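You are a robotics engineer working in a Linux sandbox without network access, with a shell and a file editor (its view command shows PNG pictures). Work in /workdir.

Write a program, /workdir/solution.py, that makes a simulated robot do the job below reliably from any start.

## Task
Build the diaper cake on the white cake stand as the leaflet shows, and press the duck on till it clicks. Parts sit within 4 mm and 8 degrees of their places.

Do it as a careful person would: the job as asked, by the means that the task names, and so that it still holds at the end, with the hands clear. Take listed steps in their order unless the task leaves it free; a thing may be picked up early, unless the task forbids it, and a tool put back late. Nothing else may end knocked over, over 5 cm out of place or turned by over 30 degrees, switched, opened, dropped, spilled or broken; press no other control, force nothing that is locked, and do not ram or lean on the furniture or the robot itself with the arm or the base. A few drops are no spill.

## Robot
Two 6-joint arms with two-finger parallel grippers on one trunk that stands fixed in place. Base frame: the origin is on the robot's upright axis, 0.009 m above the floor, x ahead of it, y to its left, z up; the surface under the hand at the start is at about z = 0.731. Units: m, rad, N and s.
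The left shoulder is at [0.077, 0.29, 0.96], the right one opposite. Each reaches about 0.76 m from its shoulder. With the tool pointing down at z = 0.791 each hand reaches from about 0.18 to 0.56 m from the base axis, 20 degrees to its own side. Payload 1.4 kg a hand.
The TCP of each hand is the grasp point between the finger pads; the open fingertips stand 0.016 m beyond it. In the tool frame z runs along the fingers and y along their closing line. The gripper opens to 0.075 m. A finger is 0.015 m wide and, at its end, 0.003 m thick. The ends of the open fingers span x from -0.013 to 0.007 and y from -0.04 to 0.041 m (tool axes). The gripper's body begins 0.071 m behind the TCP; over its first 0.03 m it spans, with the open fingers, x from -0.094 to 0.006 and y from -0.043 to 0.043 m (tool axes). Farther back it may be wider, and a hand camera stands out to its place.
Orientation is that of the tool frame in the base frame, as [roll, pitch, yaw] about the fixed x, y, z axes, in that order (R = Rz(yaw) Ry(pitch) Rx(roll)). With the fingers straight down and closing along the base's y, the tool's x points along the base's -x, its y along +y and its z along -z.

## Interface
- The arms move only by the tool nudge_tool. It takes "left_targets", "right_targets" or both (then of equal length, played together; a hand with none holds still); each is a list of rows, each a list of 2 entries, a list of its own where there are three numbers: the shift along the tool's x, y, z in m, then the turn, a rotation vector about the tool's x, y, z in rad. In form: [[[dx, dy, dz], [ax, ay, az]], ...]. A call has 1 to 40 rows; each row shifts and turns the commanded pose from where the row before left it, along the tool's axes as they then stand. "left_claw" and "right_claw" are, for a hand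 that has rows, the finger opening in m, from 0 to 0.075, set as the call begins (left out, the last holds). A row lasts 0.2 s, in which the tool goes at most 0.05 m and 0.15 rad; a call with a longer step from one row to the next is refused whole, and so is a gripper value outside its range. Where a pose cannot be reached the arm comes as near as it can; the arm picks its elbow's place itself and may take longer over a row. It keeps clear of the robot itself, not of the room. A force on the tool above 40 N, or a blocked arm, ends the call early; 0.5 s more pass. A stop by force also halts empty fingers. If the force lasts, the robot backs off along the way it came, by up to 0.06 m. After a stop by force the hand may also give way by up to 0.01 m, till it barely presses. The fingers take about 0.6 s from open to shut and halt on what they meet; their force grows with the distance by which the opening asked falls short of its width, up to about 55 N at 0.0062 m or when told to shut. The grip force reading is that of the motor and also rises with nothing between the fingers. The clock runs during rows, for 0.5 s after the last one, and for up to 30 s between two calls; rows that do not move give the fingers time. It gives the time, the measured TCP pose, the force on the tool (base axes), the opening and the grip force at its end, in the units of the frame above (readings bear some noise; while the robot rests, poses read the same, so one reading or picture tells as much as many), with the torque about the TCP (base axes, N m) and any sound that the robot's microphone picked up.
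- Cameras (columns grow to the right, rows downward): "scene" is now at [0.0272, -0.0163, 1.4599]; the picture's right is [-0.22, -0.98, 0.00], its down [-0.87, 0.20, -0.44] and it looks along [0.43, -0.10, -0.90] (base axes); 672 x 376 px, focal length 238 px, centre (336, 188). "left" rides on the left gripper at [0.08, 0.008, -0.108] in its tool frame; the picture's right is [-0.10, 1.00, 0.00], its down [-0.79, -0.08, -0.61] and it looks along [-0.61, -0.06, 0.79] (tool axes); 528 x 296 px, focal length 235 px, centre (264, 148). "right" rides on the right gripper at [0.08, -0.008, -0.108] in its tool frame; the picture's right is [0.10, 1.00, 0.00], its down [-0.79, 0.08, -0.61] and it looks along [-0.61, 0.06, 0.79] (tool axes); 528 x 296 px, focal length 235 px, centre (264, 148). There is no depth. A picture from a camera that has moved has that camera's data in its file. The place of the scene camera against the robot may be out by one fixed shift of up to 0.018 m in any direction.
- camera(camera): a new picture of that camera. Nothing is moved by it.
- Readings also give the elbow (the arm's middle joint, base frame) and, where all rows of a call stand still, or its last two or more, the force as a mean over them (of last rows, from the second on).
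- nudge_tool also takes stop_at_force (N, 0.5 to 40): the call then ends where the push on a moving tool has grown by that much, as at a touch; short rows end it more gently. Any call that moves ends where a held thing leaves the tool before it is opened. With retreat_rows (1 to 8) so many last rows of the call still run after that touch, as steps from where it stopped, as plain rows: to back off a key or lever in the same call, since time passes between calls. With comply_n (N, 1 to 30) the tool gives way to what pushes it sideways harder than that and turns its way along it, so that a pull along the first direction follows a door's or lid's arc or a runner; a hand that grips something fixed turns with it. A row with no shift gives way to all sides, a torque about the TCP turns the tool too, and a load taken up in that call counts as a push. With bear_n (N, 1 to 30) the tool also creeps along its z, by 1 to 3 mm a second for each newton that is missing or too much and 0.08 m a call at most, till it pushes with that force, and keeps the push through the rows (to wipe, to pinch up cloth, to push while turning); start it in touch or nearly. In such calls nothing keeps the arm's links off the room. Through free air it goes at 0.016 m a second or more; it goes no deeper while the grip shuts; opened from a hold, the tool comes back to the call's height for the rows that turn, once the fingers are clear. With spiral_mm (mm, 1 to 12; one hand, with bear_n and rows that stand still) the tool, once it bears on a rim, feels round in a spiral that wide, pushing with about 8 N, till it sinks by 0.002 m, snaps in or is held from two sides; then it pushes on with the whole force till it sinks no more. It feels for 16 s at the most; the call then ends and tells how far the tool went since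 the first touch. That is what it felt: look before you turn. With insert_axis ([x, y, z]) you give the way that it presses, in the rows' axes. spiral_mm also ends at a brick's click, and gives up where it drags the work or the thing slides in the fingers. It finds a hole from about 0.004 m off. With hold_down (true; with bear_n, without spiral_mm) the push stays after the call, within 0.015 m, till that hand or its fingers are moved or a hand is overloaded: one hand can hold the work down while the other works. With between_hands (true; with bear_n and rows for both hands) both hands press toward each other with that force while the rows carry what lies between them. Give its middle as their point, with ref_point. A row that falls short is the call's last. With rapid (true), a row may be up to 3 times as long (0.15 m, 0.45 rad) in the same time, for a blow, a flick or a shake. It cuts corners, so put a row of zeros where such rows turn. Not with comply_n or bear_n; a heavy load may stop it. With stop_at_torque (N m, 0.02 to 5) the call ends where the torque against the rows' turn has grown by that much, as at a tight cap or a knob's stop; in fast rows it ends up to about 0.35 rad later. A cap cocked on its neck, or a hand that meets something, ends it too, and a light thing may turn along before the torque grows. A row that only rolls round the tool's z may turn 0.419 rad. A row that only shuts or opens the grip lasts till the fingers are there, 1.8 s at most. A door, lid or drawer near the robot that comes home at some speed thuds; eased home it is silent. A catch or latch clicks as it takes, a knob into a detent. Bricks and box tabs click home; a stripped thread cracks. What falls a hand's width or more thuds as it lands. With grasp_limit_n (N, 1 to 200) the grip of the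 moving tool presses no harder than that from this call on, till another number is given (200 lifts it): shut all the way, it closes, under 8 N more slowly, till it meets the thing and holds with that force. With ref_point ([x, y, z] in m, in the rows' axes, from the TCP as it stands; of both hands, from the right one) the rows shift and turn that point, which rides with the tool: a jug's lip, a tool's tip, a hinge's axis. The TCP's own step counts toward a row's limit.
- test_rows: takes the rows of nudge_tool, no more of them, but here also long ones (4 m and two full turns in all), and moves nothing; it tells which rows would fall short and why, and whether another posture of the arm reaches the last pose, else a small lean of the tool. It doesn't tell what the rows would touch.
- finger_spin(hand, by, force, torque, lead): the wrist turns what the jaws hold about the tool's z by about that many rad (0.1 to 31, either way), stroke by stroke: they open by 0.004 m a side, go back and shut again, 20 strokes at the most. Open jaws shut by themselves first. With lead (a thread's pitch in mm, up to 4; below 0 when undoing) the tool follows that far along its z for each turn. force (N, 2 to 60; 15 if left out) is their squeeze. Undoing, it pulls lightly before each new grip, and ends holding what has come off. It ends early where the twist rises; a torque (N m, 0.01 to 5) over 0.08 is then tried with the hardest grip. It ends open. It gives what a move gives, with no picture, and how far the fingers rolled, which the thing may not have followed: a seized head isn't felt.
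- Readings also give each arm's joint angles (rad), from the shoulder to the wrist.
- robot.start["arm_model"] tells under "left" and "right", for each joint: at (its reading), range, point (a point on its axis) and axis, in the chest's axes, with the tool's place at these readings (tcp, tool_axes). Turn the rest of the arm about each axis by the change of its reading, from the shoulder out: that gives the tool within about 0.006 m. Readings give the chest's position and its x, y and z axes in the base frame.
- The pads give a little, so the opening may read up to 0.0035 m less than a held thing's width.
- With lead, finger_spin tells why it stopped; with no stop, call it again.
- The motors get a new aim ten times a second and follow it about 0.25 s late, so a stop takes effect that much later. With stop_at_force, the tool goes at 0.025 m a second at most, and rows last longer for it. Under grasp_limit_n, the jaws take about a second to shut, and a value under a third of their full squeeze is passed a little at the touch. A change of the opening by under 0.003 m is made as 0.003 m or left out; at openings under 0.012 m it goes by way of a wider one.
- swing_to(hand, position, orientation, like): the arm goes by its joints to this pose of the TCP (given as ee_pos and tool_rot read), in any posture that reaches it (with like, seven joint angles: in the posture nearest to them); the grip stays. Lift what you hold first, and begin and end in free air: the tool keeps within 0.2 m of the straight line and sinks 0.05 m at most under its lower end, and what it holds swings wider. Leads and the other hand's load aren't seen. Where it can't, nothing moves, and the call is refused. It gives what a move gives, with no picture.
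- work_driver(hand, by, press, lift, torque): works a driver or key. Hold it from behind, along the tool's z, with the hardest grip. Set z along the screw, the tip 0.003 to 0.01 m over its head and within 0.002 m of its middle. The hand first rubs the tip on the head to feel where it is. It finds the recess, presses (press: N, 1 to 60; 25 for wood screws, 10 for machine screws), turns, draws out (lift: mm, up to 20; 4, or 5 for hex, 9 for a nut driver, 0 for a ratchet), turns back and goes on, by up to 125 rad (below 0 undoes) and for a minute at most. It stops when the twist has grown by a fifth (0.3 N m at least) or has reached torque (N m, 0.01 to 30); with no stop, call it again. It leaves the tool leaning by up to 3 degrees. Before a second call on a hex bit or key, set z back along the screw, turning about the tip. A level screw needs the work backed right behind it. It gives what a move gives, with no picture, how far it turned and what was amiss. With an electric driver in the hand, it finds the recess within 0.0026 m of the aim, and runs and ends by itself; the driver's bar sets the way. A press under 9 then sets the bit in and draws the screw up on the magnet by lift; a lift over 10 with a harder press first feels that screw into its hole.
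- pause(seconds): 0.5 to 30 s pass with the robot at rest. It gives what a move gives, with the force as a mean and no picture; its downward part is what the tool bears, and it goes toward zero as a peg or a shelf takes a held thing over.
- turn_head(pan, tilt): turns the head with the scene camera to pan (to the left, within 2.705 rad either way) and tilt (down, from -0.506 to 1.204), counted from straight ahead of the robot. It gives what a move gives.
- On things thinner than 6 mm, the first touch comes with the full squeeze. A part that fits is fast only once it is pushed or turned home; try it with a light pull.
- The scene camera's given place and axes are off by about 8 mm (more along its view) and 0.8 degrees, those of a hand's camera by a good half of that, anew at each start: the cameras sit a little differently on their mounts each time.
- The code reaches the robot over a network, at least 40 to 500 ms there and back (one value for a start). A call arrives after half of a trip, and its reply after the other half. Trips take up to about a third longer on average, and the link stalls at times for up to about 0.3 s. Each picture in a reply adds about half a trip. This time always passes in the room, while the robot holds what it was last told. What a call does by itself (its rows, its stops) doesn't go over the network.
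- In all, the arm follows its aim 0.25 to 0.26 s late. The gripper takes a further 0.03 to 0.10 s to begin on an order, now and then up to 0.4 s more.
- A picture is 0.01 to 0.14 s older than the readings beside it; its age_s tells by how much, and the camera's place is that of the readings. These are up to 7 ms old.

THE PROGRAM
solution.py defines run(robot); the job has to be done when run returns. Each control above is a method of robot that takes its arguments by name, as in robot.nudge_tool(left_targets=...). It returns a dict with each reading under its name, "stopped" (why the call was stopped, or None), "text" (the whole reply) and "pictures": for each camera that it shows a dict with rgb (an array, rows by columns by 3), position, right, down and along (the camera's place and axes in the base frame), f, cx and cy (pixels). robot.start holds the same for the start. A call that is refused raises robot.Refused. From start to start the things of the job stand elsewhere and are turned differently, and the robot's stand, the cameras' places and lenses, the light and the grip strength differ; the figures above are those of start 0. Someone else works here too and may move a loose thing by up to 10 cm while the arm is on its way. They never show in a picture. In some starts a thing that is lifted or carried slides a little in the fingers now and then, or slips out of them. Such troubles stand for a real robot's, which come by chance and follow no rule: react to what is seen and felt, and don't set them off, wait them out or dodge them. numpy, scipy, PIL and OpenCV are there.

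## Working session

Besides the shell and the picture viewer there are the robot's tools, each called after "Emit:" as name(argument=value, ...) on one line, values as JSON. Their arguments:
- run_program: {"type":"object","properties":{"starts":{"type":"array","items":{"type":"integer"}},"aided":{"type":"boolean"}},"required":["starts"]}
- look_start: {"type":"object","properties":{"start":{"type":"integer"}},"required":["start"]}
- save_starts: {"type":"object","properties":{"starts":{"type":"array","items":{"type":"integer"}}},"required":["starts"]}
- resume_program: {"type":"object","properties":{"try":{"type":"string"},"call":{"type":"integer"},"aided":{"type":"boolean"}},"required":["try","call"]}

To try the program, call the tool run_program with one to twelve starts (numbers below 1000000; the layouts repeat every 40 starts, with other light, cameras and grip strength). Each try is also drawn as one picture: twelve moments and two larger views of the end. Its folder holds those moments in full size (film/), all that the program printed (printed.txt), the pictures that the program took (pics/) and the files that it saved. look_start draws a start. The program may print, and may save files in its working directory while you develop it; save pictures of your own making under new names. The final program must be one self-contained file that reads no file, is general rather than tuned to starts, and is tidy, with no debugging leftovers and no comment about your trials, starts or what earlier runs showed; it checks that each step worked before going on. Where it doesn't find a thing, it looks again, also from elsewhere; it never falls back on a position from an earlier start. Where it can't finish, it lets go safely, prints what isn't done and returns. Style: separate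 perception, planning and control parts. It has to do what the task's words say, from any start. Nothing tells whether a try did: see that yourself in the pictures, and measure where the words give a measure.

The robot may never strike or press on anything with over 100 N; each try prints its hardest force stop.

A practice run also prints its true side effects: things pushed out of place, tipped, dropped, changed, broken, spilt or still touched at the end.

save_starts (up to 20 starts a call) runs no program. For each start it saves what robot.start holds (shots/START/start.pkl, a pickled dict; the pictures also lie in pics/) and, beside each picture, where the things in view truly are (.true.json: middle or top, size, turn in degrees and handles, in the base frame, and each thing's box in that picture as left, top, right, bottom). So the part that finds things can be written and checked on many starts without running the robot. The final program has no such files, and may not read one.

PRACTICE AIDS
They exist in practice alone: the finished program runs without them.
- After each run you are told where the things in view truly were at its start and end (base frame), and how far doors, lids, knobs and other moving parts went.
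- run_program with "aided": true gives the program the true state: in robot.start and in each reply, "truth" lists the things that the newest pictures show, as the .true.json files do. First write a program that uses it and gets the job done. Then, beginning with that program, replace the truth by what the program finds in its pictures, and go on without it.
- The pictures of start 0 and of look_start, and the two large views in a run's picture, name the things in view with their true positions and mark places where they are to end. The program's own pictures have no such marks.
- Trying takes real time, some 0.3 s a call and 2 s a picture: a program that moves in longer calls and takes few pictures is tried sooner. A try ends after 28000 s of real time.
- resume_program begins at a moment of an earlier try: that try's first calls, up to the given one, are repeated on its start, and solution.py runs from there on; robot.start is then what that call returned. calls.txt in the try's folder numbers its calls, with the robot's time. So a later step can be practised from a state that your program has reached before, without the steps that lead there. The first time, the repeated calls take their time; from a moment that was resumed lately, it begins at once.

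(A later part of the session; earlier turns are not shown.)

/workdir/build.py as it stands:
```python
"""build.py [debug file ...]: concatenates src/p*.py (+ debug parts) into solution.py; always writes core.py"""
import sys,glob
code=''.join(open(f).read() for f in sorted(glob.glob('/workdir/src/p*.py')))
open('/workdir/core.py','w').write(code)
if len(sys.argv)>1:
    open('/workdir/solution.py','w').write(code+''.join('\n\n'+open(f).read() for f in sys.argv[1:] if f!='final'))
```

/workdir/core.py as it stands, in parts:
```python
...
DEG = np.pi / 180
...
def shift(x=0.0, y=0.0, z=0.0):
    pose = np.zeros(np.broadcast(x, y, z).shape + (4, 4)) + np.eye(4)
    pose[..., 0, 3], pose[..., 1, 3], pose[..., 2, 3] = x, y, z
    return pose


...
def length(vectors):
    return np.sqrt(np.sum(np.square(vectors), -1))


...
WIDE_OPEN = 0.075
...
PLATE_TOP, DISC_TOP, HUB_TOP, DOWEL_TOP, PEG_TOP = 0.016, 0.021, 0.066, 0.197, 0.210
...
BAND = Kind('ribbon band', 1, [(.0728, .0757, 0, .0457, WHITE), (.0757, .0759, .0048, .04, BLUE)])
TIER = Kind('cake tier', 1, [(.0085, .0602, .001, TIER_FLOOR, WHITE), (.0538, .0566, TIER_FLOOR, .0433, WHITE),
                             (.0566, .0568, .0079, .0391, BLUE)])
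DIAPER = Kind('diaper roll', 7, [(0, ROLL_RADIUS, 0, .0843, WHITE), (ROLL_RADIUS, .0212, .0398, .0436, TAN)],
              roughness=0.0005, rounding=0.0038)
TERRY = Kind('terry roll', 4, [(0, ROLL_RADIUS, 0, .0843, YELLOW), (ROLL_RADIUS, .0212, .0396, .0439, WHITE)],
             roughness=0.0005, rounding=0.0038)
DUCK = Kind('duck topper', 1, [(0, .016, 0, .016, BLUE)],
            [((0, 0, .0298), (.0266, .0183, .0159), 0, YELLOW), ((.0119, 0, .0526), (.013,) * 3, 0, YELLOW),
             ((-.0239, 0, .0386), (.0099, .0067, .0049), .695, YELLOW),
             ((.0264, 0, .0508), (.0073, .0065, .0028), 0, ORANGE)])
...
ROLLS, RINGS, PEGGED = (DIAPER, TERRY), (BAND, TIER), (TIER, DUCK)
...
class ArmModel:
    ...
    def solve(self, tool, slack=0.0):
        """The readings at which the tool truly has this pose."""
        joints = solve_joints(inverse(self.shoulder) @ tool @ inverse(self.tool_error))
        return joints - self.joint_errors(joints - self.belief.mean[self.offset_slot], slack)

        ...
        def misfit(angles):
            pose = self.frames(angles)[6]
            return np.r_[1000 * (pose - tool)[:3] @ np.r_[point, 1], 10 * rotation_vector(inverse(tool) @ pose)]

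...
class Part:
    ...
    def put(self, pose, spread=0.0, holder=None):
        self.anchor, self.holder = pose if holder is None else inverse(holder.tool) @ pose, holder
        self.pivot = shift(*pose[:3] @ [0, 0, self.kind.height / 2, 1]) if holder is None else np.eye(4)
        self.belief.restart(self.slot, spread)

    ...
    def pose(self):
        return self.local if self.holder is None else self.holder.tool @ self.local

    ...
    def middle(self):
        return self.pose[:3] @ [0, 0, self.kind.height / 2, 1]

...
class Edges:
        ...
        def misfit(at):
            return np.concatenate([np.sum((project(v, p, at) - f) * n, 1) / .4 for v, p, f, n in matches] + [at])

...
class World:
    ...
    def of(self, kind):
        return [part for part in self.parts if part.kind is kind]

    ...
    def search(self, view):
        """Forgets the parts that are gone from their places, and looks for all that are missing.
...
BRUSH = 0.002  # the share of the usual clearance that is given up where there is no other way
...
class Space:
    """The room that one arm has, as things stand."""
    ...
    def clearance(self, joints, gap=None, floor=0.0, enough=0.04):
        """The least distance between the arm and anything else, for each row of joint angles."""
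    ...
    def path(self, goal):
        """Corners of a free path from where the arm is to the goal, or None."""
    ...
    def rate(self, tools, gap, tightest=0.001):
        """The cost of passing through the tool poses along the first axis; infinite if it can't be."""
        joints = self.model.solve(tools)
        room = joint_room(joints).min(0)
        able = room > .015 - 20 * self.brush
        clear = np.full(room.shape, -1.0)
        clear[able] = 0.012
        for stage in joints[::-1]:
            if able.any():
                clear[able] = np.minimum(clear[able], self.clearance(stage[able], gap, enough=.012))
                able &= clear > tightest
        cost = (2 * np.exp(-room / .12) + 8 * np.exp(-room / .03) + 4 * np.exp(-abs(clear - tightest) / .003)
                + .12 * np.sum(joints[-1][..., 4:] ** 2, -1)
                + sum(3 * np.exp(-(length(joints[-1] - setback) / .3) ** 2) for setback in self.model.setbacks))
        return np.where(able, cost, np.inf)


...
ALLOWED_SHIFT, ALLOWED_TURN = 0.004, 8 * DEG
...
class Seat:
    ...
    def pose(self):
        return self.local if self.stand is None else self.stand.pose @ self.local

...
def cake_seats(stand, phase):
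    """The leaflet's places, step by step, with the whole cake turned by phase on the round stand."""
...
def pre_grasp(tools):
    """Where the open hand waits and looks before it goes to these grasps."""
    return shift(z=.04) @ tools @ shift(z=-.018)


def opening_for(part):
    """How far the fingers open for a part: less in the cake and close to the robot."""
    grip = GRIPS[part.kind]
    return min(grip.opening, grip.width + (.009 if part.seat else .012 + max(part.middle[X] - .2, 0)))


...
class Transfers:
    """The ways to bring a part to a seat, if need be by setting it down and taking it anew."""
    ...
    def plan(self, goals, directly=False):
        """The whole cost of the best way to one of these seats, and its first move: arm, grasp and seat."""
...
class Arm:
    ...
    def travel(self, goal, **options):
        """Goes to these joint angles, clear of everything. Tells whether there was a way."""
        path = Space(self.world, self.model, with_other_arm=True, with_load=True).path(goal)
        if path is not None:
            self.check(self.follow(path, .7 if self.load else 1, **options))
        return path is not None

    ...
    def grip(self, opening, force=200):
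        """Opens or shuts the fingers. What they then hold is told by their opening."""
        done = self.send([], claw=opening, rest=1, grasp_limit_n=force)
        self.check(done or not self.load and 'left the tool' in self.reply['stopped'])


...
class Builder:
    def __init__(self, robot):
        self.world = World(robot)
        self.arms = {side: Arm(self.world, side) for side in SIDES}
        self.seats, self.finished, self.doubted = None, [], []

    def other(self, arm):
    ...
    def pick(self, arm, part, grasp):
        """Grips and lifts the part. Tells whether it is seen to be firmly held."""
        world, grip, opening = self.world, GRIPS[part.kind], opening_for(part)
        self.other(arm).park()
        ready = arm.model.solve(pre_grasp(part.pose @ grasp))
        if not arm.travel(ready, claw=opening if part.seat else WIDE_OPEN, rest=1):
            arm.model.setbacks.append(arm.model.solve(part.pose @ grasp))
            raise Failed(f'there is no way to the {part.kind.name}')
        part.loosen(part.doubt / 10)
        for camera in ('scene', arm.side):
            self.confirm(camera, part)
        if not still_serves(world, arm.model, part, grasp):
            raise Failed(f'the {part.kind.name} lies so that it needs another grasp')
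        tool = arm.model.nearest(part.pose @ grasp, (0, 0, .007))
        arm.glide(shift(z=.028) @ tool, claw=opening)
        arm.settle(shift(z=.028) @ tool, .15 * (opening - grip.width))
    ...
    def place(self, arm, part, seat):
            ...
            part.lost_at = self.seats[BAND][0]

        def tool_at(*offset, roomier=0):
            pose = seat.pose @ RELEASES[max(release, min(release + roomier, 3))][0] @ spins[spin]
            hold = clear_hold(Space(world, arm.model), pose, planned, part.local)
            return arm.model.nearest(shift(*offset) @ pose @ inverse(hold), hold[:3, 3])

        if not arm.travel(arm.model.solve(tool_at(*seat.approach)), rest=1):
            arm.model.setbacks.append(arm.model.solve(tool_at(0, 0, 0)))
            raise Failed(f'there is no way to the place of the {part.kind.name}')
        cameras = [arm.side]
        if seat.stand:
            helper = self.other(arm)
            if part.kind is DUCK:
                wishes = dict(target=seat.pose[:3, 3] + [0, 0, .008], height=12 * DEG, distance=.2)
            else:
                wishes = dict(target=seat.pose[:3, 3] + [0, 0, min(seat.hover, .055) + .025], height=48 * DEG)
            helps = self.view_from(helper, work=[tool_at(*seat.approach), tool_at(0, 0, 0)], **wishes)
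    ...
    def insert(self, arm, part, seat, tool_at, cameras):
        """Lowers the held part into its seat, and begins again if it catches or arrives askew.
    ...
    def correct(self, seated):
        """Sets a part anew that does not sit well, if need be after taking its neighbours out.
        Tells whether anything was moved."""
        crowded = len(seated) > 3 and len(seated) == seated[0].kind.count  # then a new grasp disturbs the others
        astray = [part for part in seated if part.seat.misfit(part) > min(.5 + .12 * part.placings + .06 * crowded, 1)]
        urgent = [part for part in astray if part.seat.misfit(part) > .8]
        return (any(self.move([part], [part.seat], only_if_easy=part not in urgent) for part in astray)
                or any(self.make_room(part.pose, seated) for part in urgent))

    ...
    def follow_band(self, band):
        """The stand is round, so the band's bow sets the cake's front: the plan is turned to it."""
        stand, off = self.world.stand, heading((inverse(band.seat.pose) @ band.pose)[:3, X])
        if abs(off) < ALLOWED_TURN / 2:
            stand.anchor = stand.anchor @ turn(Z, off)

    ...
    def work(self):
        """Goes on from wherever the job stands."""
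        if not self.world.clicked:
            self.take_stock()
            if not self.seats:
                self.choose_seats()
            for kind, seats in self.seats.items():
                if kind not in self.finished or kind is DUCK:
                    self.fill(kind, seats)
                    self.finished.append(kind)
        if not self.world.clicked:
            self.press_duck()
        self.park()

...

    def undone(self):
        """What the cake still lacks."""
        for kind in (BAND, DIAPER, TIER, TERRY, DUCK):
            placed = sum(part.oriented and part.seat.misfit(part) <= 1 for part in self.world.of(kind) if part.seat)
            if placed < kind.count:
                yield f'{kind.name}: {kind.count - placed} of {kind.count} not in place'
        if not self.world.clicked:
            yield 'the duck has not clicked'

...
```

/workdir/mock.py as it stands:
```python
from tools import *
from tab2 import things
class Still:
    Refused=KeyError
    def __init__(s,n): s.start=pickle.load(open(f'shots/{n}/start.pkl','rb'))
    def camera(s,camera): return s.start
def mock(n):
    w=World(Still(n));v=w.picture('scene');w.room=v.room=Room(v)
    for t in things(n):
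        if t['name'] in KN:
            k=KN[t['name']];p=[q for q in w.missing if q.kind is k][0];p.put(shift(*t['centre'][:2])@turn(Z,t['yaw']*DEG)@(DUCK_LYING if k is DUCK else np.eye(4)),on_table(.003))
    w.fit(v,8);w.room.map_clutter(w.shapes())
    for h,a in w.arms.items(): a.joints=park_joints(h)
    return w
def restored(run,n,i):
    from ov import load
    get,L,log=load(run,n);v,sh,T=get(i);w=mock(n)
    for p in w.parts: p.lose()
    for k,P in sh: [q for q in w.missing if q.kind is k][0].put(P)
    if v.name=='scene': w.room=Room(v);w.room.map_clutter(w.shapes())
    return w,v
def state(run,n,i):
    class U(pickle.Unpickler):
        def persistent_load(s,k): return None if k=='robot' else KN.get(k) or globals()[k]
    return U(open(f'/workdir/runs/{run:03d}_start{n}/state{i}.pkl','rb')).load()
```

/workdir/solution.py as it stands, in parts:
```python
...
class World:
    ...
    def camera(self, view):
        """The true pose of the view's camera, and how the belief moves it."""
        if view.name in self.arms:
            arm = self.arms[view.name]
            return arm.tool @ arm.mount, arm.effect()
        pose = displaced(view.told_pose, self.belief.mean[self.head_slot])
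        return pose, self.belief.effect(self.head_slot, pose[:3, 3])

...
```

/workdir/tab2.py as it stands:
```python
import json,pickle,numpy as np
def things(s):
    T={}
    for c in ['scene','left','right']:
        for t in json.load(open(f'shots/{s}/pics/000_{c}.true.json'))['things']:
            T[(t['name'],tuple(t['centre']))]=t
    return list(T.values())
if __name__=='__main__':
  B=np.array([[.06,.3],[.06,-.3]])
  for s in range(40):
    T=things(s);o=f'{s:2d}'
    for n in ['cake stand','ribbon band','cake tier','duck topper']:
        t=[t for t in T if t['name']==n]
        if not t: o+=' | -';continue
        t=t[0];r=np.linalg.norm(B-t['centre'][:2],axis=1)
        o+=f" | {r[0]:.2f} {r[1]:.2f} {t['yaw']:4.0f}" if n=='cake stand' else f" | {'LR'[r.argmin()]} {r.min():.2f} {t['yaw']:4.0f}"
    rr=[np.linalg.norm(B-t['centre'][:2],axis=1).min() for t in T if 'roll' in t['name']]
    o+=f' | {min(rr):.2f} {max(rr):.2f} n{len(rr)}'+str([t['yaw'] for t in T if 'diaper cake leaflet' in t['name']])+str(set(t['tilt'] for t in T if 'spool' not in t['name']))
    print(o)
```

View /workdir/runs/059_start3029/film.png

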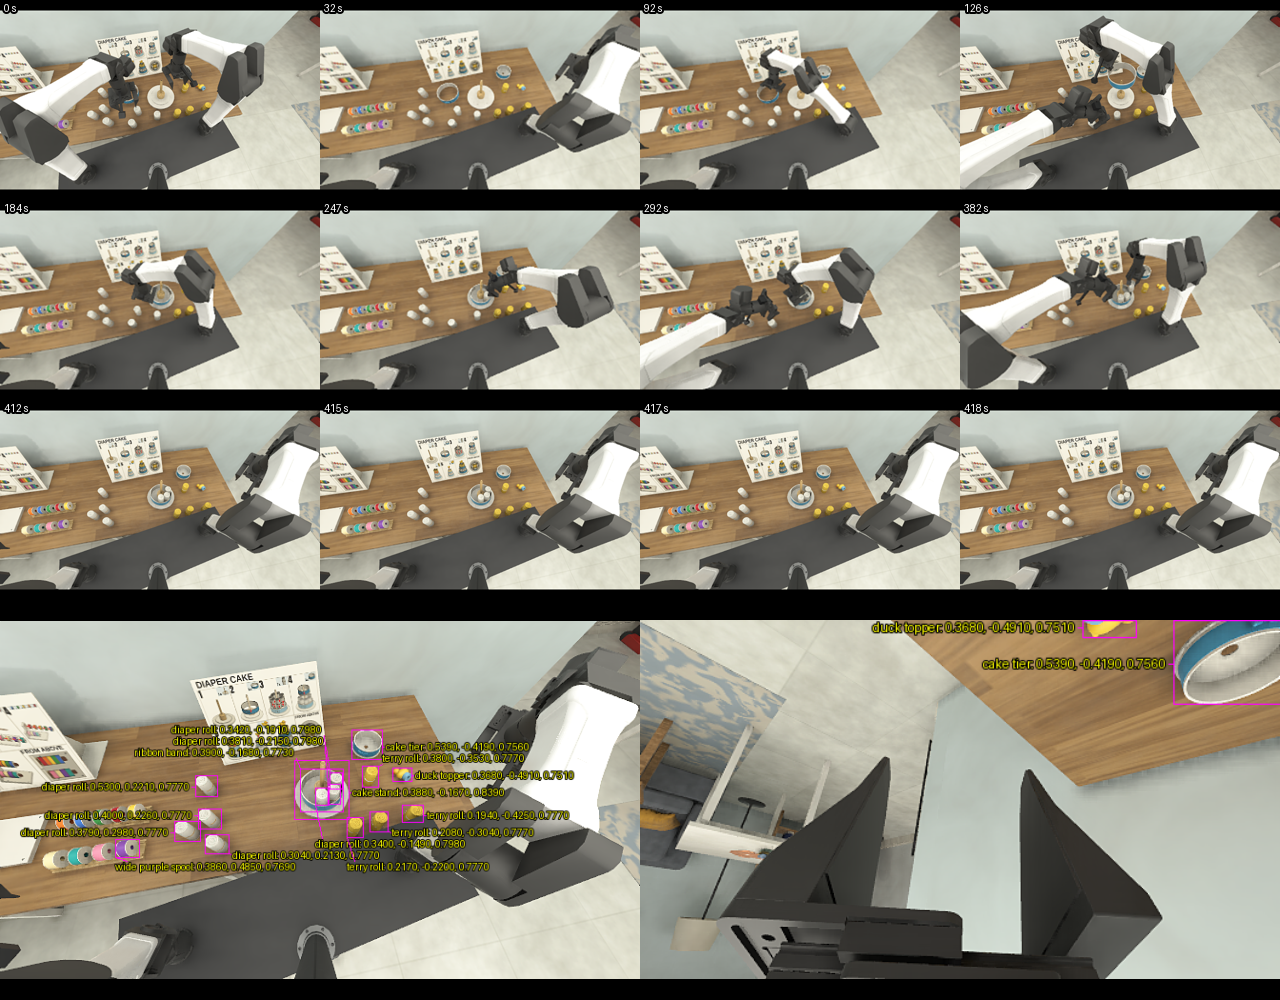

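```bash
cd /workdir && tail -45 runs/059_start3029/calls.txt | cut -c1-150; cat dbg.py | head -120; cat e7.py | head -30
```

```text
200 365.1 s nudge_tool
201 366.5 s nudge_tool
202 367.7 s nudge_tool
203 368.9 s nudge_tool
204 370.5 s nudge_tool
205 372.9 s nudge_tool
206 373.1 s camera
207 375.9 s nudge_tool
208 381.5 s nudge_tool
209 381.6 s camera
210 381.8 s camera
211 382.0 s camera
212 383.7 s nudge_tool
213 384.9 s nudge_tool
214 385.1 s camera
215 385.3 s camera
216 387.0 s nudge_tool
217 388.6 s nudge_tool
218 390.0 s nudge_tool
219 391.6 s nudge_tool
220 393.2 s nudge_tool
221 394.6 s nudge_tool
222 395.8 s nudge_tool
223 395.9 s camera
224 396.2 s camera
225 397.2 s nudge_tool
226 399.3 s nudge_tool
227 401.1 s nudge_tool
228 401.2 s camera
229 401.4 s camera
230 405.1 s nudge_tool
231 410.5 s nudge_tool
232 410.6 s camera
233 411.2 s camera
234 411.8 s camera
235 412.4 s camera
236 413.0 s camera
237 413.6 s camera
238 414.2 s camera
239 414.8 s camera
240 415.4 s camera
241 416.1 s camera
242 416.6 s camera
243 417.2 s camera
244 417.8 s camera
import pickle, time, traceback
np.set_printoptions(precision=1, suppress=True, linewidth=200)
REC = None
def say(*a):
    with open('trace.txt', 'a') as f: print(len(REC.log), *a, file=f)
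class Recorder:
    def __init__(self, robot):
        global REC; REC = self
        self.r = robot; self.start = robot.start; self.Refused = robot.Refused; self.log = []; self.looks = []; self.truth = robot.start.get('truth') or []; self.t0 = time.time()
    def __getattr__(self, name):
        def call(**kw):
            out = getattr(self.r, name)(**kw)
            self.log.append((name, kw, {k: v for k, v in out.items() if k != 'pictures'}))
            if name == 'camera': self.truth = out.get('truth') or []
            else:
                odd = {k: v for k, v in out.items() if v and not k.startswith(('left_', 'right_', 'chest', 'head')) and 'joints allow' not in k and k not in ('time', 'text', 'truth', 'pictures')}
                if odd: say('   !!', odd)
            return out
        return call
    def save(self):
        pickle.dump((self.log, self.looks), open('log.pkl', 'wb'))
def versus(w, p):
    """estimate minus truth, both counted from the stand (mm)"""
    T = [t for t in REC.truth if t['name'] == p.kind.name]; S = [t for t in REC.truth if t['name'] == 'cake stand']
    if S: REC.stand = S[0]
    if p.anchor is None or not T or not w.of(STAND) or 'stand' not in vars(REC): return ''
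    mine = p.middle - w.of(STAND)[0].pose[:3, 3]
    bow = lambda t: circle({BAND: .003, TIER: .001}.get(p.kind, 0), 0, t['yaw'] * DEG + BOW)
    d = [mine - (np.array(t['centre']) - bow(t) - REC.stand['centre'] + [0, 0, .105]) for t in T]; i = int(np.argmin(length(np.array(d))))
    return f"est-true {d[i] * 1e3} true yaw {T[i]['yaw']} tilt {T[i]['tilt']}"
def state(w, p):
    if not w.of(STAND): return ''
    P = p.pose
    return f"{p.kind.name[:6]} at {(p.middle - w.of(STAND)[0].pose[:3, 3]) * 1e3} yaw {heading(P[:3, 0]) / DEG:.0f} tilt {np.arccos(min(1, P[2, 2])) / DEG:.1f} {versus(w, p)}"
def hook(cls, name, before=None, after=None):
    f = getattr(cls, name)
    def g(self, *a, **k):
        if before: before(self, *a, **k)
        out = f(self, *a, **k)
        if after: after(self, out, *a, **k)
        return out
    setattr(cls, name, g)
FOCUS = [None]
def _fit(w, sup, view, *a, **k):
    REC.looks.append((len(REC.log), view.name, view.pose, np.packbits(~view.clear), [(p.kind.name, p.pose) for p in w.parts], REC.truth))
    p = FOCUS[0]; n = sum(a for a, b in sup.values())
    say('  look', view.name, f'all {n} {sum(a * b for a, b in sup.values()) / max(n, 1):.2f}', f'part {sup[p][0]} {sup[p][1]:.2f} ' + state(w, p) if p in sup else '')
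hook(World, 'look', after=lambda w, v, *a, **k: _fit(w, v.support, v))
hook(World, 'search', after=lambda w, o, v: _fit(w, {}, v))
hook(World, 'gone', after=lambda w, out, v: out and say('  GONE', [(p.kind.name, p.middle.round(2).tolist(), np.round(presence(v, (p.kind, p.pose), w.shapes()), 2).tolist()) for p in out]))
def _pick(b, arm, part, grasp, *a, **k):
    FOCUS[0] = part; t = part.pose @ grasp
    say('PICK', arm.side, part.kind.name, (part.middle * 1e3).round(), f'pitch {np.arccos(-t[2, 2]) / DEG:.0f} q {arm.model.solve(t)} t={time.time() - REC.t0:.0f} cpu={time.process_time():.0f}')
hook(Builder, 'pick', before=_pick)
hook(Builder, 'place', before=lambda b, arm, part, seat, *a, **k: say('PLACE', 'cake' if seat.stand else 'table', seat.local[:3, 3] * 1e3, f'yaw {heading(seat.local[:3, 0]) / DEG:.0f}'))
hook(Arm, 'glide', after=lambda a, o, tool, *x, **k: say('  glide miss', a.miss(tool) * 1e3, f'z {tool[2, 3] * 1e3:.0f} F', a.reply[a.side + '_contact_force']))
hook(Arm, 'settle', after=lambda a, o, tool, tol, point=(0, 0, 0), *x, **k: say('  settle miss', a.miss(tool, point) * 1e3))
hook(Arm, 'grip', after=lambda a, o, *x, **k: say('  grip', x, a.model.gap, a.reply[a.side + '_grip_force']))

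def is_start(robot, *ns):
    return any(np.allclose(robot.start['left_ee_pos'], STARTS[n], atol=.002) for n in ns)
STARTS = {0: [0.307, 0.1274, 0.9614], 1: [0.3026, 0.1376, 0.9666], 2: [0.3509, 0.178, 0.9632], 3: [0.3135, 0.1035, 0.9729], 4: [0.2886, 0.4181, 0.9773], 5: [0.3081, 0.2437, 0.9685], 6: [0.2879, 0.4307, 0.9701], 7: [0.3322, 0.2762, 1.0135], 8: [0.3037, 0.1369, 0.9677], 9: [0.2924, 0.4145, 0.9806], 10: [0.2771, 0.4424, 1.009], 11: [0.285, 0.1733, 0.9989], 12: [0.2827, 0.4364, 0.9729], 13: [0.3094, 0.1296, 1.0093], 14: [0.2848, 0.2748, 1.0123], 15: [0.2708, 0.4468, 0.97], 16: [0.3001, 0.1568, 1.0289], 17: [0.2801, 0.3952, 1.0083], 18: [0.2553, 0.0965, 1.0135], 19: [0.2843, 0.4319, 1.0102], 20: [0.3254, 0.2233, 0.972], 21: [0.3207, 0.0874, 0.9637], 22: [0.3239, 0.2233, 1.004], 23: [0.3266, 0.2247, 1.0005], 24: [0.1979, 0.5214, 0.9652], 25: [0.3225, 0.2254, 1.0025], 26: [0.3553, 0.2547, 0.9686], 27: [0.3538, 0.2511, 0.9629], 28: [0.3291, 0.218, 0.975], 29: [0.2672, 0.0659, 0.9772], 30: [0.2785, 0.4409, 1.0092], 31: [0.3212, 0.2299, 0.9664], 32: [0.3369, 0.252, 0.9645], 33: [0.3465, 0.1894, 0.9623], 34: [0.2968, 0.1505, 0.9689], 35: [0.264, 0.4669, 1.0064], 36: [0.2951, 0.4074, 0.9601], 37: [0.3246, 0.2234, 0.986], 38: [0.3341, 0.2078, 0.973], 39: [0.3052, 0.1323, 0.9696]}
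_init = Failed.__init__
B = []
def dump():
    class P(pickle.Pickler):
        def persistent_id(s, o):
            if o is REC: return 'robot'
            if isinstance(o, Kind): return o.name
            if isinstance(o, type) and globals().get(o.__name__) is o: return o.__name__
    if len(B) < 5:
        B.append(0)
        with open(f'state{len(REC.log)}.pkl', 'wb') as f: P(f).dump(B[0])
Failed.__init__ = lambda s, *a: (say('FAILED', *a), dump(), _init(s, *a))[2]
hook(Builder, 'inspect', after=lambda b, o, p: p.kind not in ROLLS and say('BOW', p.oriented, state(b.world, p)))
hook(Builder, 'release', after=lambda b, o, arm, part, seat, c: say('RELEASED', f'misfit {seat.misfit(part):.2f}', state(b.world, part)))
_work = Builder.work
def work(b):
    try: _work(b)
    except Failed: raise
    except Exception: say('FAILED', traceback.format_exc()); raise
Builder.work = work
MOST_SETBACKS = 7
def run(robot):
    robot = Recorder(robot)
    B.append(Builder(robot)); B[0].build()
    robot.camera(camera='scene')
    robot.save()
```

```bash
cd /workdir && python build.py >/dev/null; ls shots | tr '\n' ' ' | cut -c1-400; cat > t_29.py <<'E'
from mock import *
w=mock(29)
for p in w.parts: print(p.kind.name,p.middle.round(3))
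w.stand.anchor=shift(*w.stand.anchor[:3,3])
S=w.stand.pose[:3,3]; seats=cake_seats(w.stand,72*DEG)
band=w.of(BAND)[0]; band.put(seats[BAND][0].pose); band.seat=seats[BAND][0]
rolls=sorted(w.of(DIAPER),key=lambda p:p.middle[1])[:3]
for p,xy in zip(rolls,[(.34,-.149),(.381,-.215),(.342,-.191)]):
    p.put(shift(*(np.array(xy)-[.388,-.167]+S[:2]),DISC_TOP)); p.seat=min(seats[DIAPER],key=lambda s:s.misfit(p)); print(p.seat.misfit(p))
for p in rolls:
  for brush in (0,BRUSH):
    T=Transfers(w,p,brush=brush); c,side,g,t=T.plan([p.seat]); print(np.isfinite(T.take).sum((1,2)),c,side,t.stand is not None)
    m=w.arms[side]; q=m.solve(pre_grasp(p.pose@g)); sp=Space(w,m,with_other_arm=True,with_load=True)
    print(q.round(2), sp.clearance(q[None]), sp.clearance(q[None],opening_for(p)), sp.path(q) is not None)
E
python t_29.py
```

```text
0 1 10 1021 103 105 11 12 13 134 14 15 16 17 18 19 2 20 21 22 23 24 25 26 27 28 29 3 30 31 32 33 34 35 36 37 38 39 4 5 6 7 8 84 86 88 9 90 95 96 97 98 99 
cake stand [ 0.39 -0.17  0.1 ]
ribbon band [0.48 0.05 0.02]
cake tier [ 0.54 -0.42  0.02]
duck topper [ 0.37 -0.49  0.02]
terry roll [ 0.21 -0.31  0.04]
terry roll [ 0.22 -0.22  0.04]
terry roll [ 0.19 -0.43  0.04]
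terry roll [ 0.38 -0.35  0.04]
diaper roll [ 0.24 -0.09  0.04]
diaper roll [0.3  0.21 0.04]
diaper roll [0.53 0.22 0.04]
diaper roll [0.24 0.07 0.04]
diaper roll [0.4  0.23 0.04]
diaper roll [0.32 0.02 0.04]
diaper roll [0.38 0.3  0.04]
0.6853805109621323
0.7385127518747786
1.4112807953367221
[58 19] 0.8509272146799154 left True
[-0.94  0.43  2.01 -0.28  0.23  0.16] [0.03] [0.03] True
[64 26] 0.7940031604399118 right True
[ 0.62  0.26  1.88  1.01 -0.   -1.3 ] [0.01] [0.01] True
[ 0 12] 0.6745797481636668 right True
[0.15 0.35 1.76 1.04 0.   1.03] [0.01] [0.01] True
[ 0 16] 0.5681197823801615 right True
[0.15 0.35 1.76 1.04 0.   1.03] [0.01] [0.01] True
[1 0] 20.522067645005823 left True
[-0.83  0.62  1.99 -0.68  0.71  0.24] [-0.] [0.01] False
[3 1] 7.047485528792545 left True
[-1.1   0.54  1.79 -0.17 -0.19 -0.13] [0.01] [0.02] True
```

```bash
cd /workdir && cat > judge.py <<'E'
import sys,numpy as np
# line: start | stand x y | band tier duck yaws | diapers | terries   (mm)
for l in sys.stdin:
    f=[np.array(x.split(),float) for x in l.split('|')]
    S=f[1];y=f[2];D=f[3].reshape(-1,2)-S;T=f[4].reshape(-1,2)-S
    def err(ph):
        o=[]
        for P,r,a0,n in((D,49.7,90,7),(T,31,45,4)):
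            a=np.radians(ph+a0+360/n*np.arange(n));G=r*np.c_[np.cos(a),np.sin(a)]
            o.append(np.linalg.norm(P[:,None]-G,axis=2).min(1))
        return o
    ph=y[0]+np.arange(-8,8.1,.25);b=ph[np.argmin([np.sum(np.concatenate(err(p))**2) for p in ph])]
    w=lambda a:(a+180)%360-180
    print(int(f[0][0]),'by band: rolls',[round(e.max(),1) for e in map(np.array,err(y[0]))].__repr__().replace('np.float64',''),'yaws',w(y-y[0]),'| fitted',[round(float(e.max()),1) for e in err(b)],w(y-b))
E
python judge.py <<'E'
3024|553 123|139 139 140|521 162 520 85 561 75 503 124|549 153 522 120 555 94 583 125
3025|579 132|137 138 135|585 84 544 94 551 173 529 135|578 162 610 132 579 103 548 132
3026|509 12|142 144 142|519 59 519 -36 477 -27 478 51 460 13|538 14 506 42 513 -19 479 6
3027|580 -5|178 180 178|540 -36 531 5 578 -54 558 38|559 -25 602 -27 559 17 603 17
3028|580 -13|36 37 29|552 27 594 35 548 -50 530 -9 588 -62|584 18 575 -43 550 -9
3030|424 20|-164 -164 -163|395 -20 389 58 437 -27 372 20 431 70|397 35 449 5 439 45 408 -7
3031|533 -28|139 139 144|541 -76 504 13 485 -25 501 -66 546 19|566 -25 532 1 504 -31 535 -59
3032|434 -11|154 155 155|434 38 413 -56 394 20 384 -21|465 0 405 -21 425 18 444 -40
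3033|434 -39|131 132 133|397 -70 435 -90 386 -30 410 5|404 -37 436 -9 431 -70 464 -41
3034|485 -167|131 130 131|437 -156 446 -199 506 -122 464 -122|516 -168 454 -163 488 -138 482 -198
3035|488 -65|130 131 128|450 -97 509 -19 489 -114 440 -53 467 -19|484 -97 491 -36 518 -68 456 -64
E
ls runs/059_start3028/pics | tail -30; tail -50 runs/059_start3028/calls.txt | tr '\n' ';'
```

```text
3024 by band: rolls [(2.9), (2.1)] yaws [0. 0. 1.] | fitted [2.1, 2.0] [-1. -1.  0.]
3025 by band: rolls [(2.0), (2.3)] yaws [ 0.  1. -2.] | fitted [2.0, 2.2] [ 0.25  1.25 -1.75]
3026 by band: rolls [(1.7), (2.5)] yaws [0. 2. 0.] | fitted [1.9, 2.7] [0.75 2.75 0.75]
3027 by band: rolls [(3.2), (2.0)] yaws [0. 2. 0.] | fitted [2.0, 2.1] [-1.75  0.25 -1.75]
3028 by band: rolls [(1.8), (1.1)] yaws [ 0.  1. -7.] | fitted [1.4, 1.3] [ 0.5  1.5 -6.5]
3030 by band: rolls [(3.6), (2.1)] yaws [0. 0. 1.] | fitted [3.3, 2.0] [0.5 0.5 1.5]
3031 by band: rolls [(1.9), (2.2)] yaws [0. 0. 5.] | fitted [1.8, 2.3] [0.25 0.25 5.25]
3032 by band: rolls [(1.7), (1.9)] yaws [0. 1. 1.] | fitted [1.7, 1.9] [0. 1. 1.]
3033 by band: rolls [(1.7), (0.9)] yaws [0. 1. 2.] | fitted [1.5, 1.0] [0.5 1.5 2.5]
3034 by band: rolls [(2.7), (2.1)] yaws [ 0. -1.  0.] | fitted [1.0, 2.2] [2. 1. 2.]
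3035 by band: rolls [(2.4), (2.0)] yaws [ 0.  1. -2.] | fitted [1.7, 2.5] [ 1.  2. -1.]
696_left.json
696_left.png
706_left.json
706_left.png
709_scene.json
709_scene.png
710_left.json
710_left.png
711_right.json
711_right.png
714_left.json
714_left.png
715_right.json
715_right.png
729_left.json
729_left.png
730_right.json
730_right.png
734_left.json
734_left.png
735_right.json
735_right.png
738_left.json
738_left.png
741_right.json
741_right.png
747_left.json
747_left.png
748_right.json
748_right.png
675 1389.8 s camera;676 1392.2 s nudge_tool;677 1394.2 s nudge_tool;678 1396.2 s nudge_tool;679 1398.1 s nudge_tool;680 1400.2 s nudge_tool;681 1401.8 s nudge_tool;682 1403.7 s nudge_tool;683 1405.4 s nudge_tool;684 1407.0 s nudge_tool;685 1411.0 s nudge_tool;686 1415.0 s nudge_tool;687 1418.9 s nudge_tool;688 1420.6 s nudge_tool;689 1421.1 s camera;690 1421.9 s camera;691 1423.6 s nudge_tool;692 1426.0 s nudge_tool;693 1427.8 s nudge_tool;694 1428.2 s camera;695 1429.0 s camera;696 1434.4 s nudge_tool;697 1438.2 s nudge_tool;698 1438.7 s camera;699 1444.6 s nudge_tool;700 1449.9 s nudge_tool;701 1450.4 s camera;702 1455.6 s nudge_tool;703 1461.8 s nudge_tool;704 1463.6 s nudge_tool;705 1468.9 s nudge_tool;706 1469.4 s camera;707 1470.1 s camera;708 1471.8 s nudge_tool;709 1473.8 s nudge_tool;710 1475.8 s nudge_tool;711 1477.5 s nudge_tool;712 1479.3 s nudge_tool;713 1480.9 s nudge_tool;714 1482.5 s nudge_tool;715 1484.6 s nudge_tool;716 1486.8 s nudge_tool;717 1489.0 s nudge_tool;718 1491.1 s nudge_tool;719 1493.3 s nudge_tool;720 1495.4 s nudge_tool;721 1498.2 s nudge_tool;722 1500.5 s nudge_tool;723 1506.5 s nudge_tool;724 1511.5 s nudge_tool;
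```

View /workdir/runs/059_start3028/film.png

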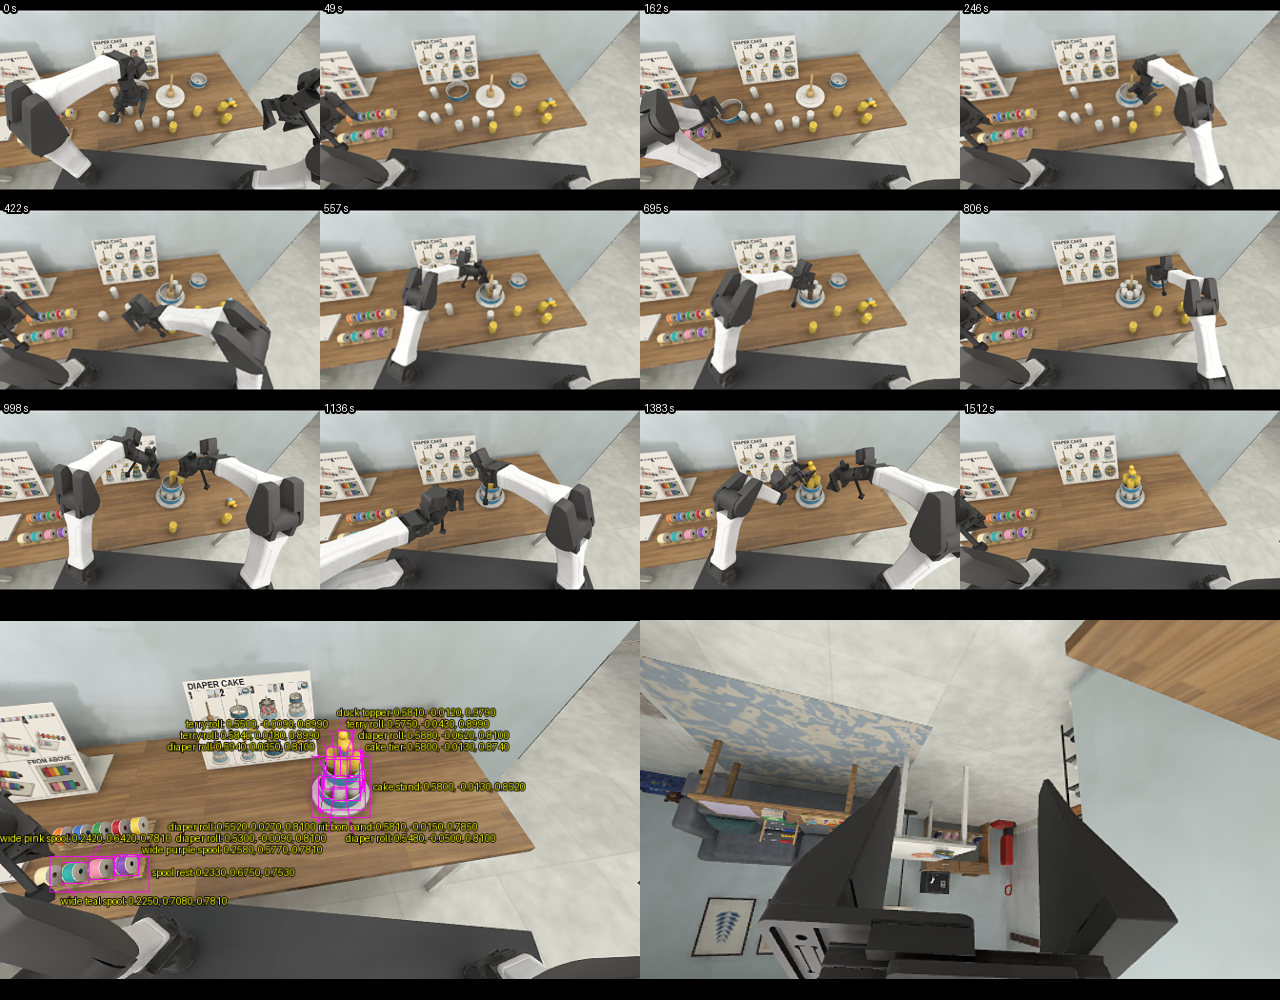

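```bash
cd /workdir && cat > peek.py <<'E'
import numpy as np
from scipy.spatial.transform import Rotation as R
def run(robot):
    seen = {}
    def look():
        for c in ('scene', 'left', 'right'):
            for t in robot.camera(camera=c).get('truth') or []:
                if 'spool' not in t['name']: seen[t['name'], tuple(t['centre'])] = t
    look()
    S = np.array([t['centre'] for t in seen.values() if t['name'] == 'cake stand'][0])
    now = robot.pause(seconds=.5)
    if now['left_ee_pos'][0] < .25 and now['right_ee_pos'][0] < .25:
        for hand, s in (('left', 1), ('right', -1)):
            for dx, yaw in ((.06, 100), (.04, 80), (.02, 65), (0, 55), (-.03, 45)):
                rot = R.from_euler('z', -s * yaw, degrees=True) * R.from_euler('y', -70, degrees=True) * R.from_euler('xyz', [np.pi, 0, np.pi])
                try:
                    robot.swing_to(hand=hand, position=(S + [dx, s * .19, .06]).tolist(), orientation=rot.as_euler('xyz').tolist()); break
                except robot.Refused as e: pass
        look()
    for k in sorted(seen): print(k[0], ((np.array(k[1]) - S) * 1e3).round().astype(int).tolist(), seen[k]['yaw'], seen[k]['tilt'])
E
cp peek.py solution.py
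```

```text
(no output)
```

Emit:
resume_program(try="059_start3028", call=707, aided=true)

```text
start 3028: the program ran to its end; ended at 1474 s after 4 calls; force stops 0; side effects: none; picture: runs/060_start3028/film.png
truly, at the start (base frame, m): cake stand middle [0.58, -0.013, 0.852], turned 116.0 degrees; ribbon band middle [0.592, 0.216, 0.769], turned -72.0 degrees; cake tier middle [0.73, -0.215, 0.768], turned -19.0 degrees; diaper roll middle [0.431, 0.235, 0.789], turned -23.0 degrees; diaper roll middle [0.361, 0.298, 0.789], turned -136.0 degrees; diaper roll middle [0.402, -0.019, 0.789], turned 167.0 degrees; diaper roll middle [0.327, 0.152, 0.789], turned 44.0 degrees; diaper roll middle [0.366, 0.372, 0.789], turned 175.0 degrees; diaper roll middle [0.358, 0.063, 0.789], turned -141.0 degrees; diaper roll middle [0.551, 0.364, 0.789], turned -41.0 degrees; terry roll middle [0.445, -0.179, 0.789], turned 6.0 degrees; terry roll middle [0.332, -0.036, 0.789], turned 106.0 degrees; terry roll middle [0.487, -0.335, 0.789], turned 6.0 degrees; terry roll middle [0.409, -0.342, 0.789], turned 89.0 degrees; duck topper middle [0.546, -0.418, 0.763], turned -70.0 degrees
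truly, at the end (base frame, m): cake stand middle [0.58, -0.013, 0.852], turned 116.0 degrees; ribbon band middle [0.581, -0.015, 0.785], turned 36.0 degrees; cake tier middle [0.58, -0.013, 0.874], turned 37.0 degrees; diaper roll middle [0.552, 0.027, 0.81], turned -26.0 degrees; diaper roll middle [0.594, 0.035, 0.81], turned -160.0 degrees; diaper roll middle [0.548, -0.05, 0.81], turned -4.0 degrees; diaper roll middle [0.53, -0.009, 0.81], turned 125.0 degrees; diaper roll middle [0.588, -0.062, 0.81], turned -129.0 degrees; terry roll middle [0.61, -0.018, 0.899], turned 63.0 degrees; terry roll middle [0.584, 0.018, 0.899], turned 106.0 degrees; terry roll middle [0.575, -0.043, 0.899], turned 65.0 degrees; terry roll middle [0.55, -0.009, 0.899], turned 54.0 degrees; duck topper middle [0.581, -0.013, 0.98], turned 29.0 degrees; diaper cake leaflet middle [0.791, 0.308, 0.879], turned -77.0 degrees
cake stand [0, 0, 0] 116.0 0
cake tier [0, 0, 22] 37.0 0
diaper cake leaflet [211, 321, 27] -77.0 0
diaper roll [-50, 4, -42] 125.0 0
diaper roll [-32, -37, -42] -4.0 0
diaper roll [-28, 40, -42] -26.0 0
diaper roll [8, -49, -42] -129.0 0
diaper roll [14, 48, -42] -160.0 0
diaper roll [43, -24, -42] -126.0 0
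diaper roll [44, 20, -42] -134.0 0
duck topper [1, 0, 128] 29.0 0
ribbon band [1, -2, -67] 36.0 0
terry roll [-30, 4, 47] 54.0 0
terry roll [-5, -30, 47] 65.0 0
terry roll [4, 31, 47] 106.0 0
terry roll [30, -5, 47] 63.0 0
```

```bash
cd /workdir && cat > t_dy2.py <<'E'
import glob,re,numpy as np,os
w=lambda a:(a+180)%360-180
for kind,key in (('duck t','200.2'),('cake t',' 104.'),('ribbon','16.]')):
  R=[]
  for d in sorted(glob.glob('runs/05*_start*')+glob.glob('runs/04[4-9]*_start*')):
    if not os.path.exists(d+'/trace.txt'): continue
    seat=None
    for l in open(d+'/trace.txt'):
        if 'PLACE' in l: seat=float(l.split()[-1]) if 'cake' in l else None
        if 'BOW' in l and kind in l and seat is not None and 'true yaw' in l:
            e=float(re.search(r'\] yaw (\S+)',l).group(1));t=float(re.search(r'true yaw (\S+)',l).group(1))
            R.append((w(e-t),w(t-seat)));seat=None
  R=np.array(R);print(kind,len(R),'est-true',R[:,0].mean().round(2),R[:,0].std().round(2),'true-seat',np.median(R[:,1]).round(2),R[:,1].std().round(2));print(R[-45:].T.astype(int))
E
python t_dy2.py
```

```text
duck t 62 est-true -0.13 1.07 true-seat 0.0 60.03
[[  -2    1    1    0   -2    0   -1    1    1    1   -1    1   -1    0
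    -2   -1    1    0    1   -1    0   -1    0   -1    1    0    1   -1
     1    0    3    0   -2   -1   -1    1    1    2    1   -1   -2    0
     0   -1    0]
 [   2   24   -1 -108    1   55    3  142    1  -62    1   64   40 -135
    -1    4  105    1  174    4 -156  -19 -108   -2 -134    5 -108   -2
  -146   -1   -5   -1    0    3    1   -2   -2   -3    0    8   -2   -1
     1    1    2]]
cake t 40 est-true -0.62 5.61 true-seat 2.0 74.22
[[  -3   -1    0    0   11    0    2    0   -1   -2    1   -1    2   -1
    -1    1    1    0    2    0    0    0  -33    0    1   -1    1    1
     1   -1   -2    0    0   -4    0    2    0    0   -1    1]
 [-114    3 -103    0  -78    3  111   -2  146    1  169   -2   66   -4
    62    0  112    5  160   -5 -114    0  -74    3  100    3  150   -1
   102   -1   36  -21   62   -1  146   -2   62    0  147    0]]
ribbon 43 est-true 0.26 0.78 true-seat 0.0 3.55
[[  0   0  -1   0   0   1   0   1   1   2   0   0   0   1   1   0   1   0
    1   1   0   0  -1   0   0   0   1   1  -1   1  -2   1   1   0   1   0
    1   0  -1   0   1  -1   0]
 [  0   1   1   0  -1  -1   1  -3  -3  -1   0   0  -2  -3  -4  -1   1   0
   -1   0   0   0   0   3  -2   0   1   0   2  -1 -22   0  -1  -1   0  -1
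    2  -2   2  -1  -1   0   0]]
```

```bash
cd /workdir && grep -n "setbacks" src/*.py; python - <<'E'
import sys; sys.path.insert(0,'/workdir'); from ed import *
sub('p5','''        if not arm.travel(ready, claw=opening if part.seat else WIDE_OPEN, rest=1):
            arm.model.setbacks.append(arm.model.solve(part.pose @ grasp))
''','''        if part.seat:
            arm.grip(opening)
        if not arm.travel(ready, claw=opening if part.seat else WIDE_OPEN, rest=1):
            arm.model.dead_ends.append(arm.model.solve(part.pose @ grasp))
''')
sub('p5','''            arm.model.setbacks.append(arm.model.solve(tool_at(0, 0, 0)))
''','''            arm.model.dead_ends.append(arm.model.solve(tool_at(0, 0, 0)))
''')
sub('p3','''        able = room > .015 - 20 * self.brush
''','''        able = room > .015 - 20 * self.brush
        for dead_end in self.model.dead_ends[-6:]:
            able &= length(joints[-1] - dead_end) > .12
''')
sub('p5','''        if abs(off) < ALLOWED_TURN / 2:
''','''        if abs(off) < (.6 + .12 * band.placings) * ALLOWED_TURN:
''')
sub('p5','''part.seat.misfit(part) > .8]''','''part.seat.misfit(part) > (.8 if part.kind in ROLLS else .7)]''')
E
grep -n "setbacks = " -B3 -A3 src/p1_see.py
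```

```text
src/p1_see.py:73:        self.setbacks = []  # joint angles at which something went wrong
src/p3_plan.py:158:                + sum(3 * np.exp(-(length(joints[-1] - setback) / .3) ** 2) for setback in self.model.setbacks))
src/p4_control.py:120:        self.model.setbacks.append(self.model.joints)
src/p5_job.py:152:            arm.model.setbacks.append(arm.model.solve(part.pose @ grasp))
src/p5_job.py:217:            arm.model.setbacks.append(arm.model.solve(tool_at(0, 0, 0)))
70-        self.slack = np.zeros(6)  # from -1 to 1: which way each joint moved last
71-        self.mount = None  # the hand camera in the tool frame
72-        self.calibrated = False
73:        self.setbacks = []  # joint angles at which something went wrong
74-
75-    @property
76-    def shoulder(self):
```

```bash
cd /workdir && python - <<'E'
import sys; sys.path.insert(0,'/workdir'); from ed import *
sub('p1','''        self.setbacks = []  # joint angles at which something went wrong
''','''        self.setbacks = []  # joint angles at which something went wrong
        self.dead_ends = []  # joint angles to which no way was found
''')
sub('p3','''        for dead_end in self.model.dead_ends[-6:]:
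            able &= length(joints[-1] - dead_end) > .12
''','''        able &= sum(length(joints[-1] - dead_end) < .12 for dead_end in self.model.dead_ends) < 2
''')
sub('p3','''                + sum(3 * np.exp(-(length(joints[-1] - setback) / .3) ** 2) for setback in self.model.setbacks))
''','''                + sum(3 * np.exp(-(length(joints[-1] - setback) / .3) ** 2)
                      for setback in self.model.setbacks + self.model.dead_ends))
''')
sub('p5','''        self.seats, self.finished, self.doubted = None, [], []
''','''        self.seats, self.doubted = None, []
        self.finished = {}  # for each finished step, how many of its parts were in place at its end
''')
sub('p5','''                    self.finished.append(kind)
''','''                    self.finished[kind] = self.in_place(kind)
''')
sub('p5','''    def undone(self):
        """What the cake still lacks."""
        for kind in (BAND, DIAPER, TIER, TERRY, DUCK):
            placed = sum(part.oriented and part.seat.misfit(part) <= 1 for part in self.world.of(kind) if part.seat)
''','''    def in_place(self, kind):
        return sum(part.oriented and part.seat.misfit(part) <= 1 for part in self.world.of(kind) if part.seat)

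    def undone(self):
        """What the cake still lacks. The diaper rolls count as they were seen before the tier hid them."""
        for kind in (BAND, DIAPER, TIER, TERRY, DUCK):
            placed = self.finished[kind] if kind is DIAPER and TIER in self.finished else self.in_place(kind)
''')
E
python build.py >/dev/null; python t_29.py | tail -3; grep -n "finished" src/*.py e7.py dbg.py
```

```text
[-0.83  0.62  1.99 -0.68  0.71  0.24] [-0.] [0.01] False
[3 1] 7.047485528792545 left True
[-1.1   0.54  1.79 -0.17 -0.19 -0.13] [0.01] [0.02] True
src/p5_job.py:26:        self.finished = {}  # for each finished step, how many of its parts were in place at its end
src/p5_job.py:495:                if kind not in self.finished or kind is DUCK:
src/p5_job.py:497:                    self.finished[kind] = self.in_place(kind)
src/p5_job.py:516:            placed = self.finished[kind] if kind is DIAPER and TIER in self.finished else self.in_place(kind)
```

```bash
cd /workdir && python build.py dbg.py e7.py && python -c "import solution"; cat score.py | head -40
```

```text
"""score.py RUN [starts]: true final errors from an aided run's log"""
import pickle,sys,glob,numpy as np
D=np.pi/180
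def wrap(a): return (a+180)%360-180
def final(log):
    S=None;rolls={'diaper roll':[],'terry roll':[]};one={}
    for n,kw,o in log:
        T=o.get('truth') or [];s=[t for t in T if t['name']=='cake stand']
        if not s: continue
        S=s[0]
        for t in T:
            d=(np.array(t['centre'])-S['centre'])*1e3+[0,0,105];c=complex(*d[:2])*np.exp(-1j*S['yaw']*D)
            if t['name'] in rolls and abs(c)<65 and abs(d[2]-(63.5 if 'diaper' in t['name'] else 152.5))<6:
                rolls[t['name']]=[r for r in rolls[t['name']] if abs(r[0]-c)>20]+[(c,t['tilt'])]
            elif t['name'] in ('ribbon band','cake tier','duck topper'):
                y=t['yaw']-S['yaw'];one[t['name']]=(c-{'r':-3j,'c':-1j,'d':.7}[t['name'][0]]*np.exp(1j*y*D),d[2]-{'r':39,'c':128,'d':232}[t['name'][0]],y,t['tilt'])
    return rolls,one
def errs(rolls,ph):
    return [np.array([abs(c-r*np.exp(1j*(ph+a+np.arange(n)*360/n)*D)).min() for c,_ in rolls[k]]) for k,r,a,n in (('diaper roll',49.7,90,7),('terry roll',31,45,4))]
def report(rolls,one):
    if 'ribbon band' not in one: return 'no band'
    b=one['ribbon band'][2];P=b+np.arange(-10,10,.25)
    ph=P[np.argmin([np.sum(np.concatenate(errs(rolls,p)+[[0]])**2) for p in P])];e=errs(rolls,ph)
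    return (f"diapers {e[0].round(1)} terry {e[1].round(1)} (by band's turn max {np.concatenate(errs(rolls,b)+[[0]]).max():.1f}) tilt {max([0]+[t for k in rolls for _,t in rolls[k]])} "
      +' '.join(f"{k.split()[k[0]!='d']} {abs(v[0]):.1f}/{v[1]:.0f}/{wrap(v[2]-ph):.0f}°" for k,v in one.items()))
if __name__=='__main__':
    for d in sorted(glob.glob(f'runs/{int(sys.argv[1]):03d}_*'),key=lambda d:int(d.split('start')[1])):
        log,looks=pickle.load(open(d+'/log.pkl','rb'));r=final(log)
        print(d.split('start')[1],report(*r),'snap' if any('snap' in (o.get('heard') or '') for _,_,o in log) else 'NO SNAP')
```

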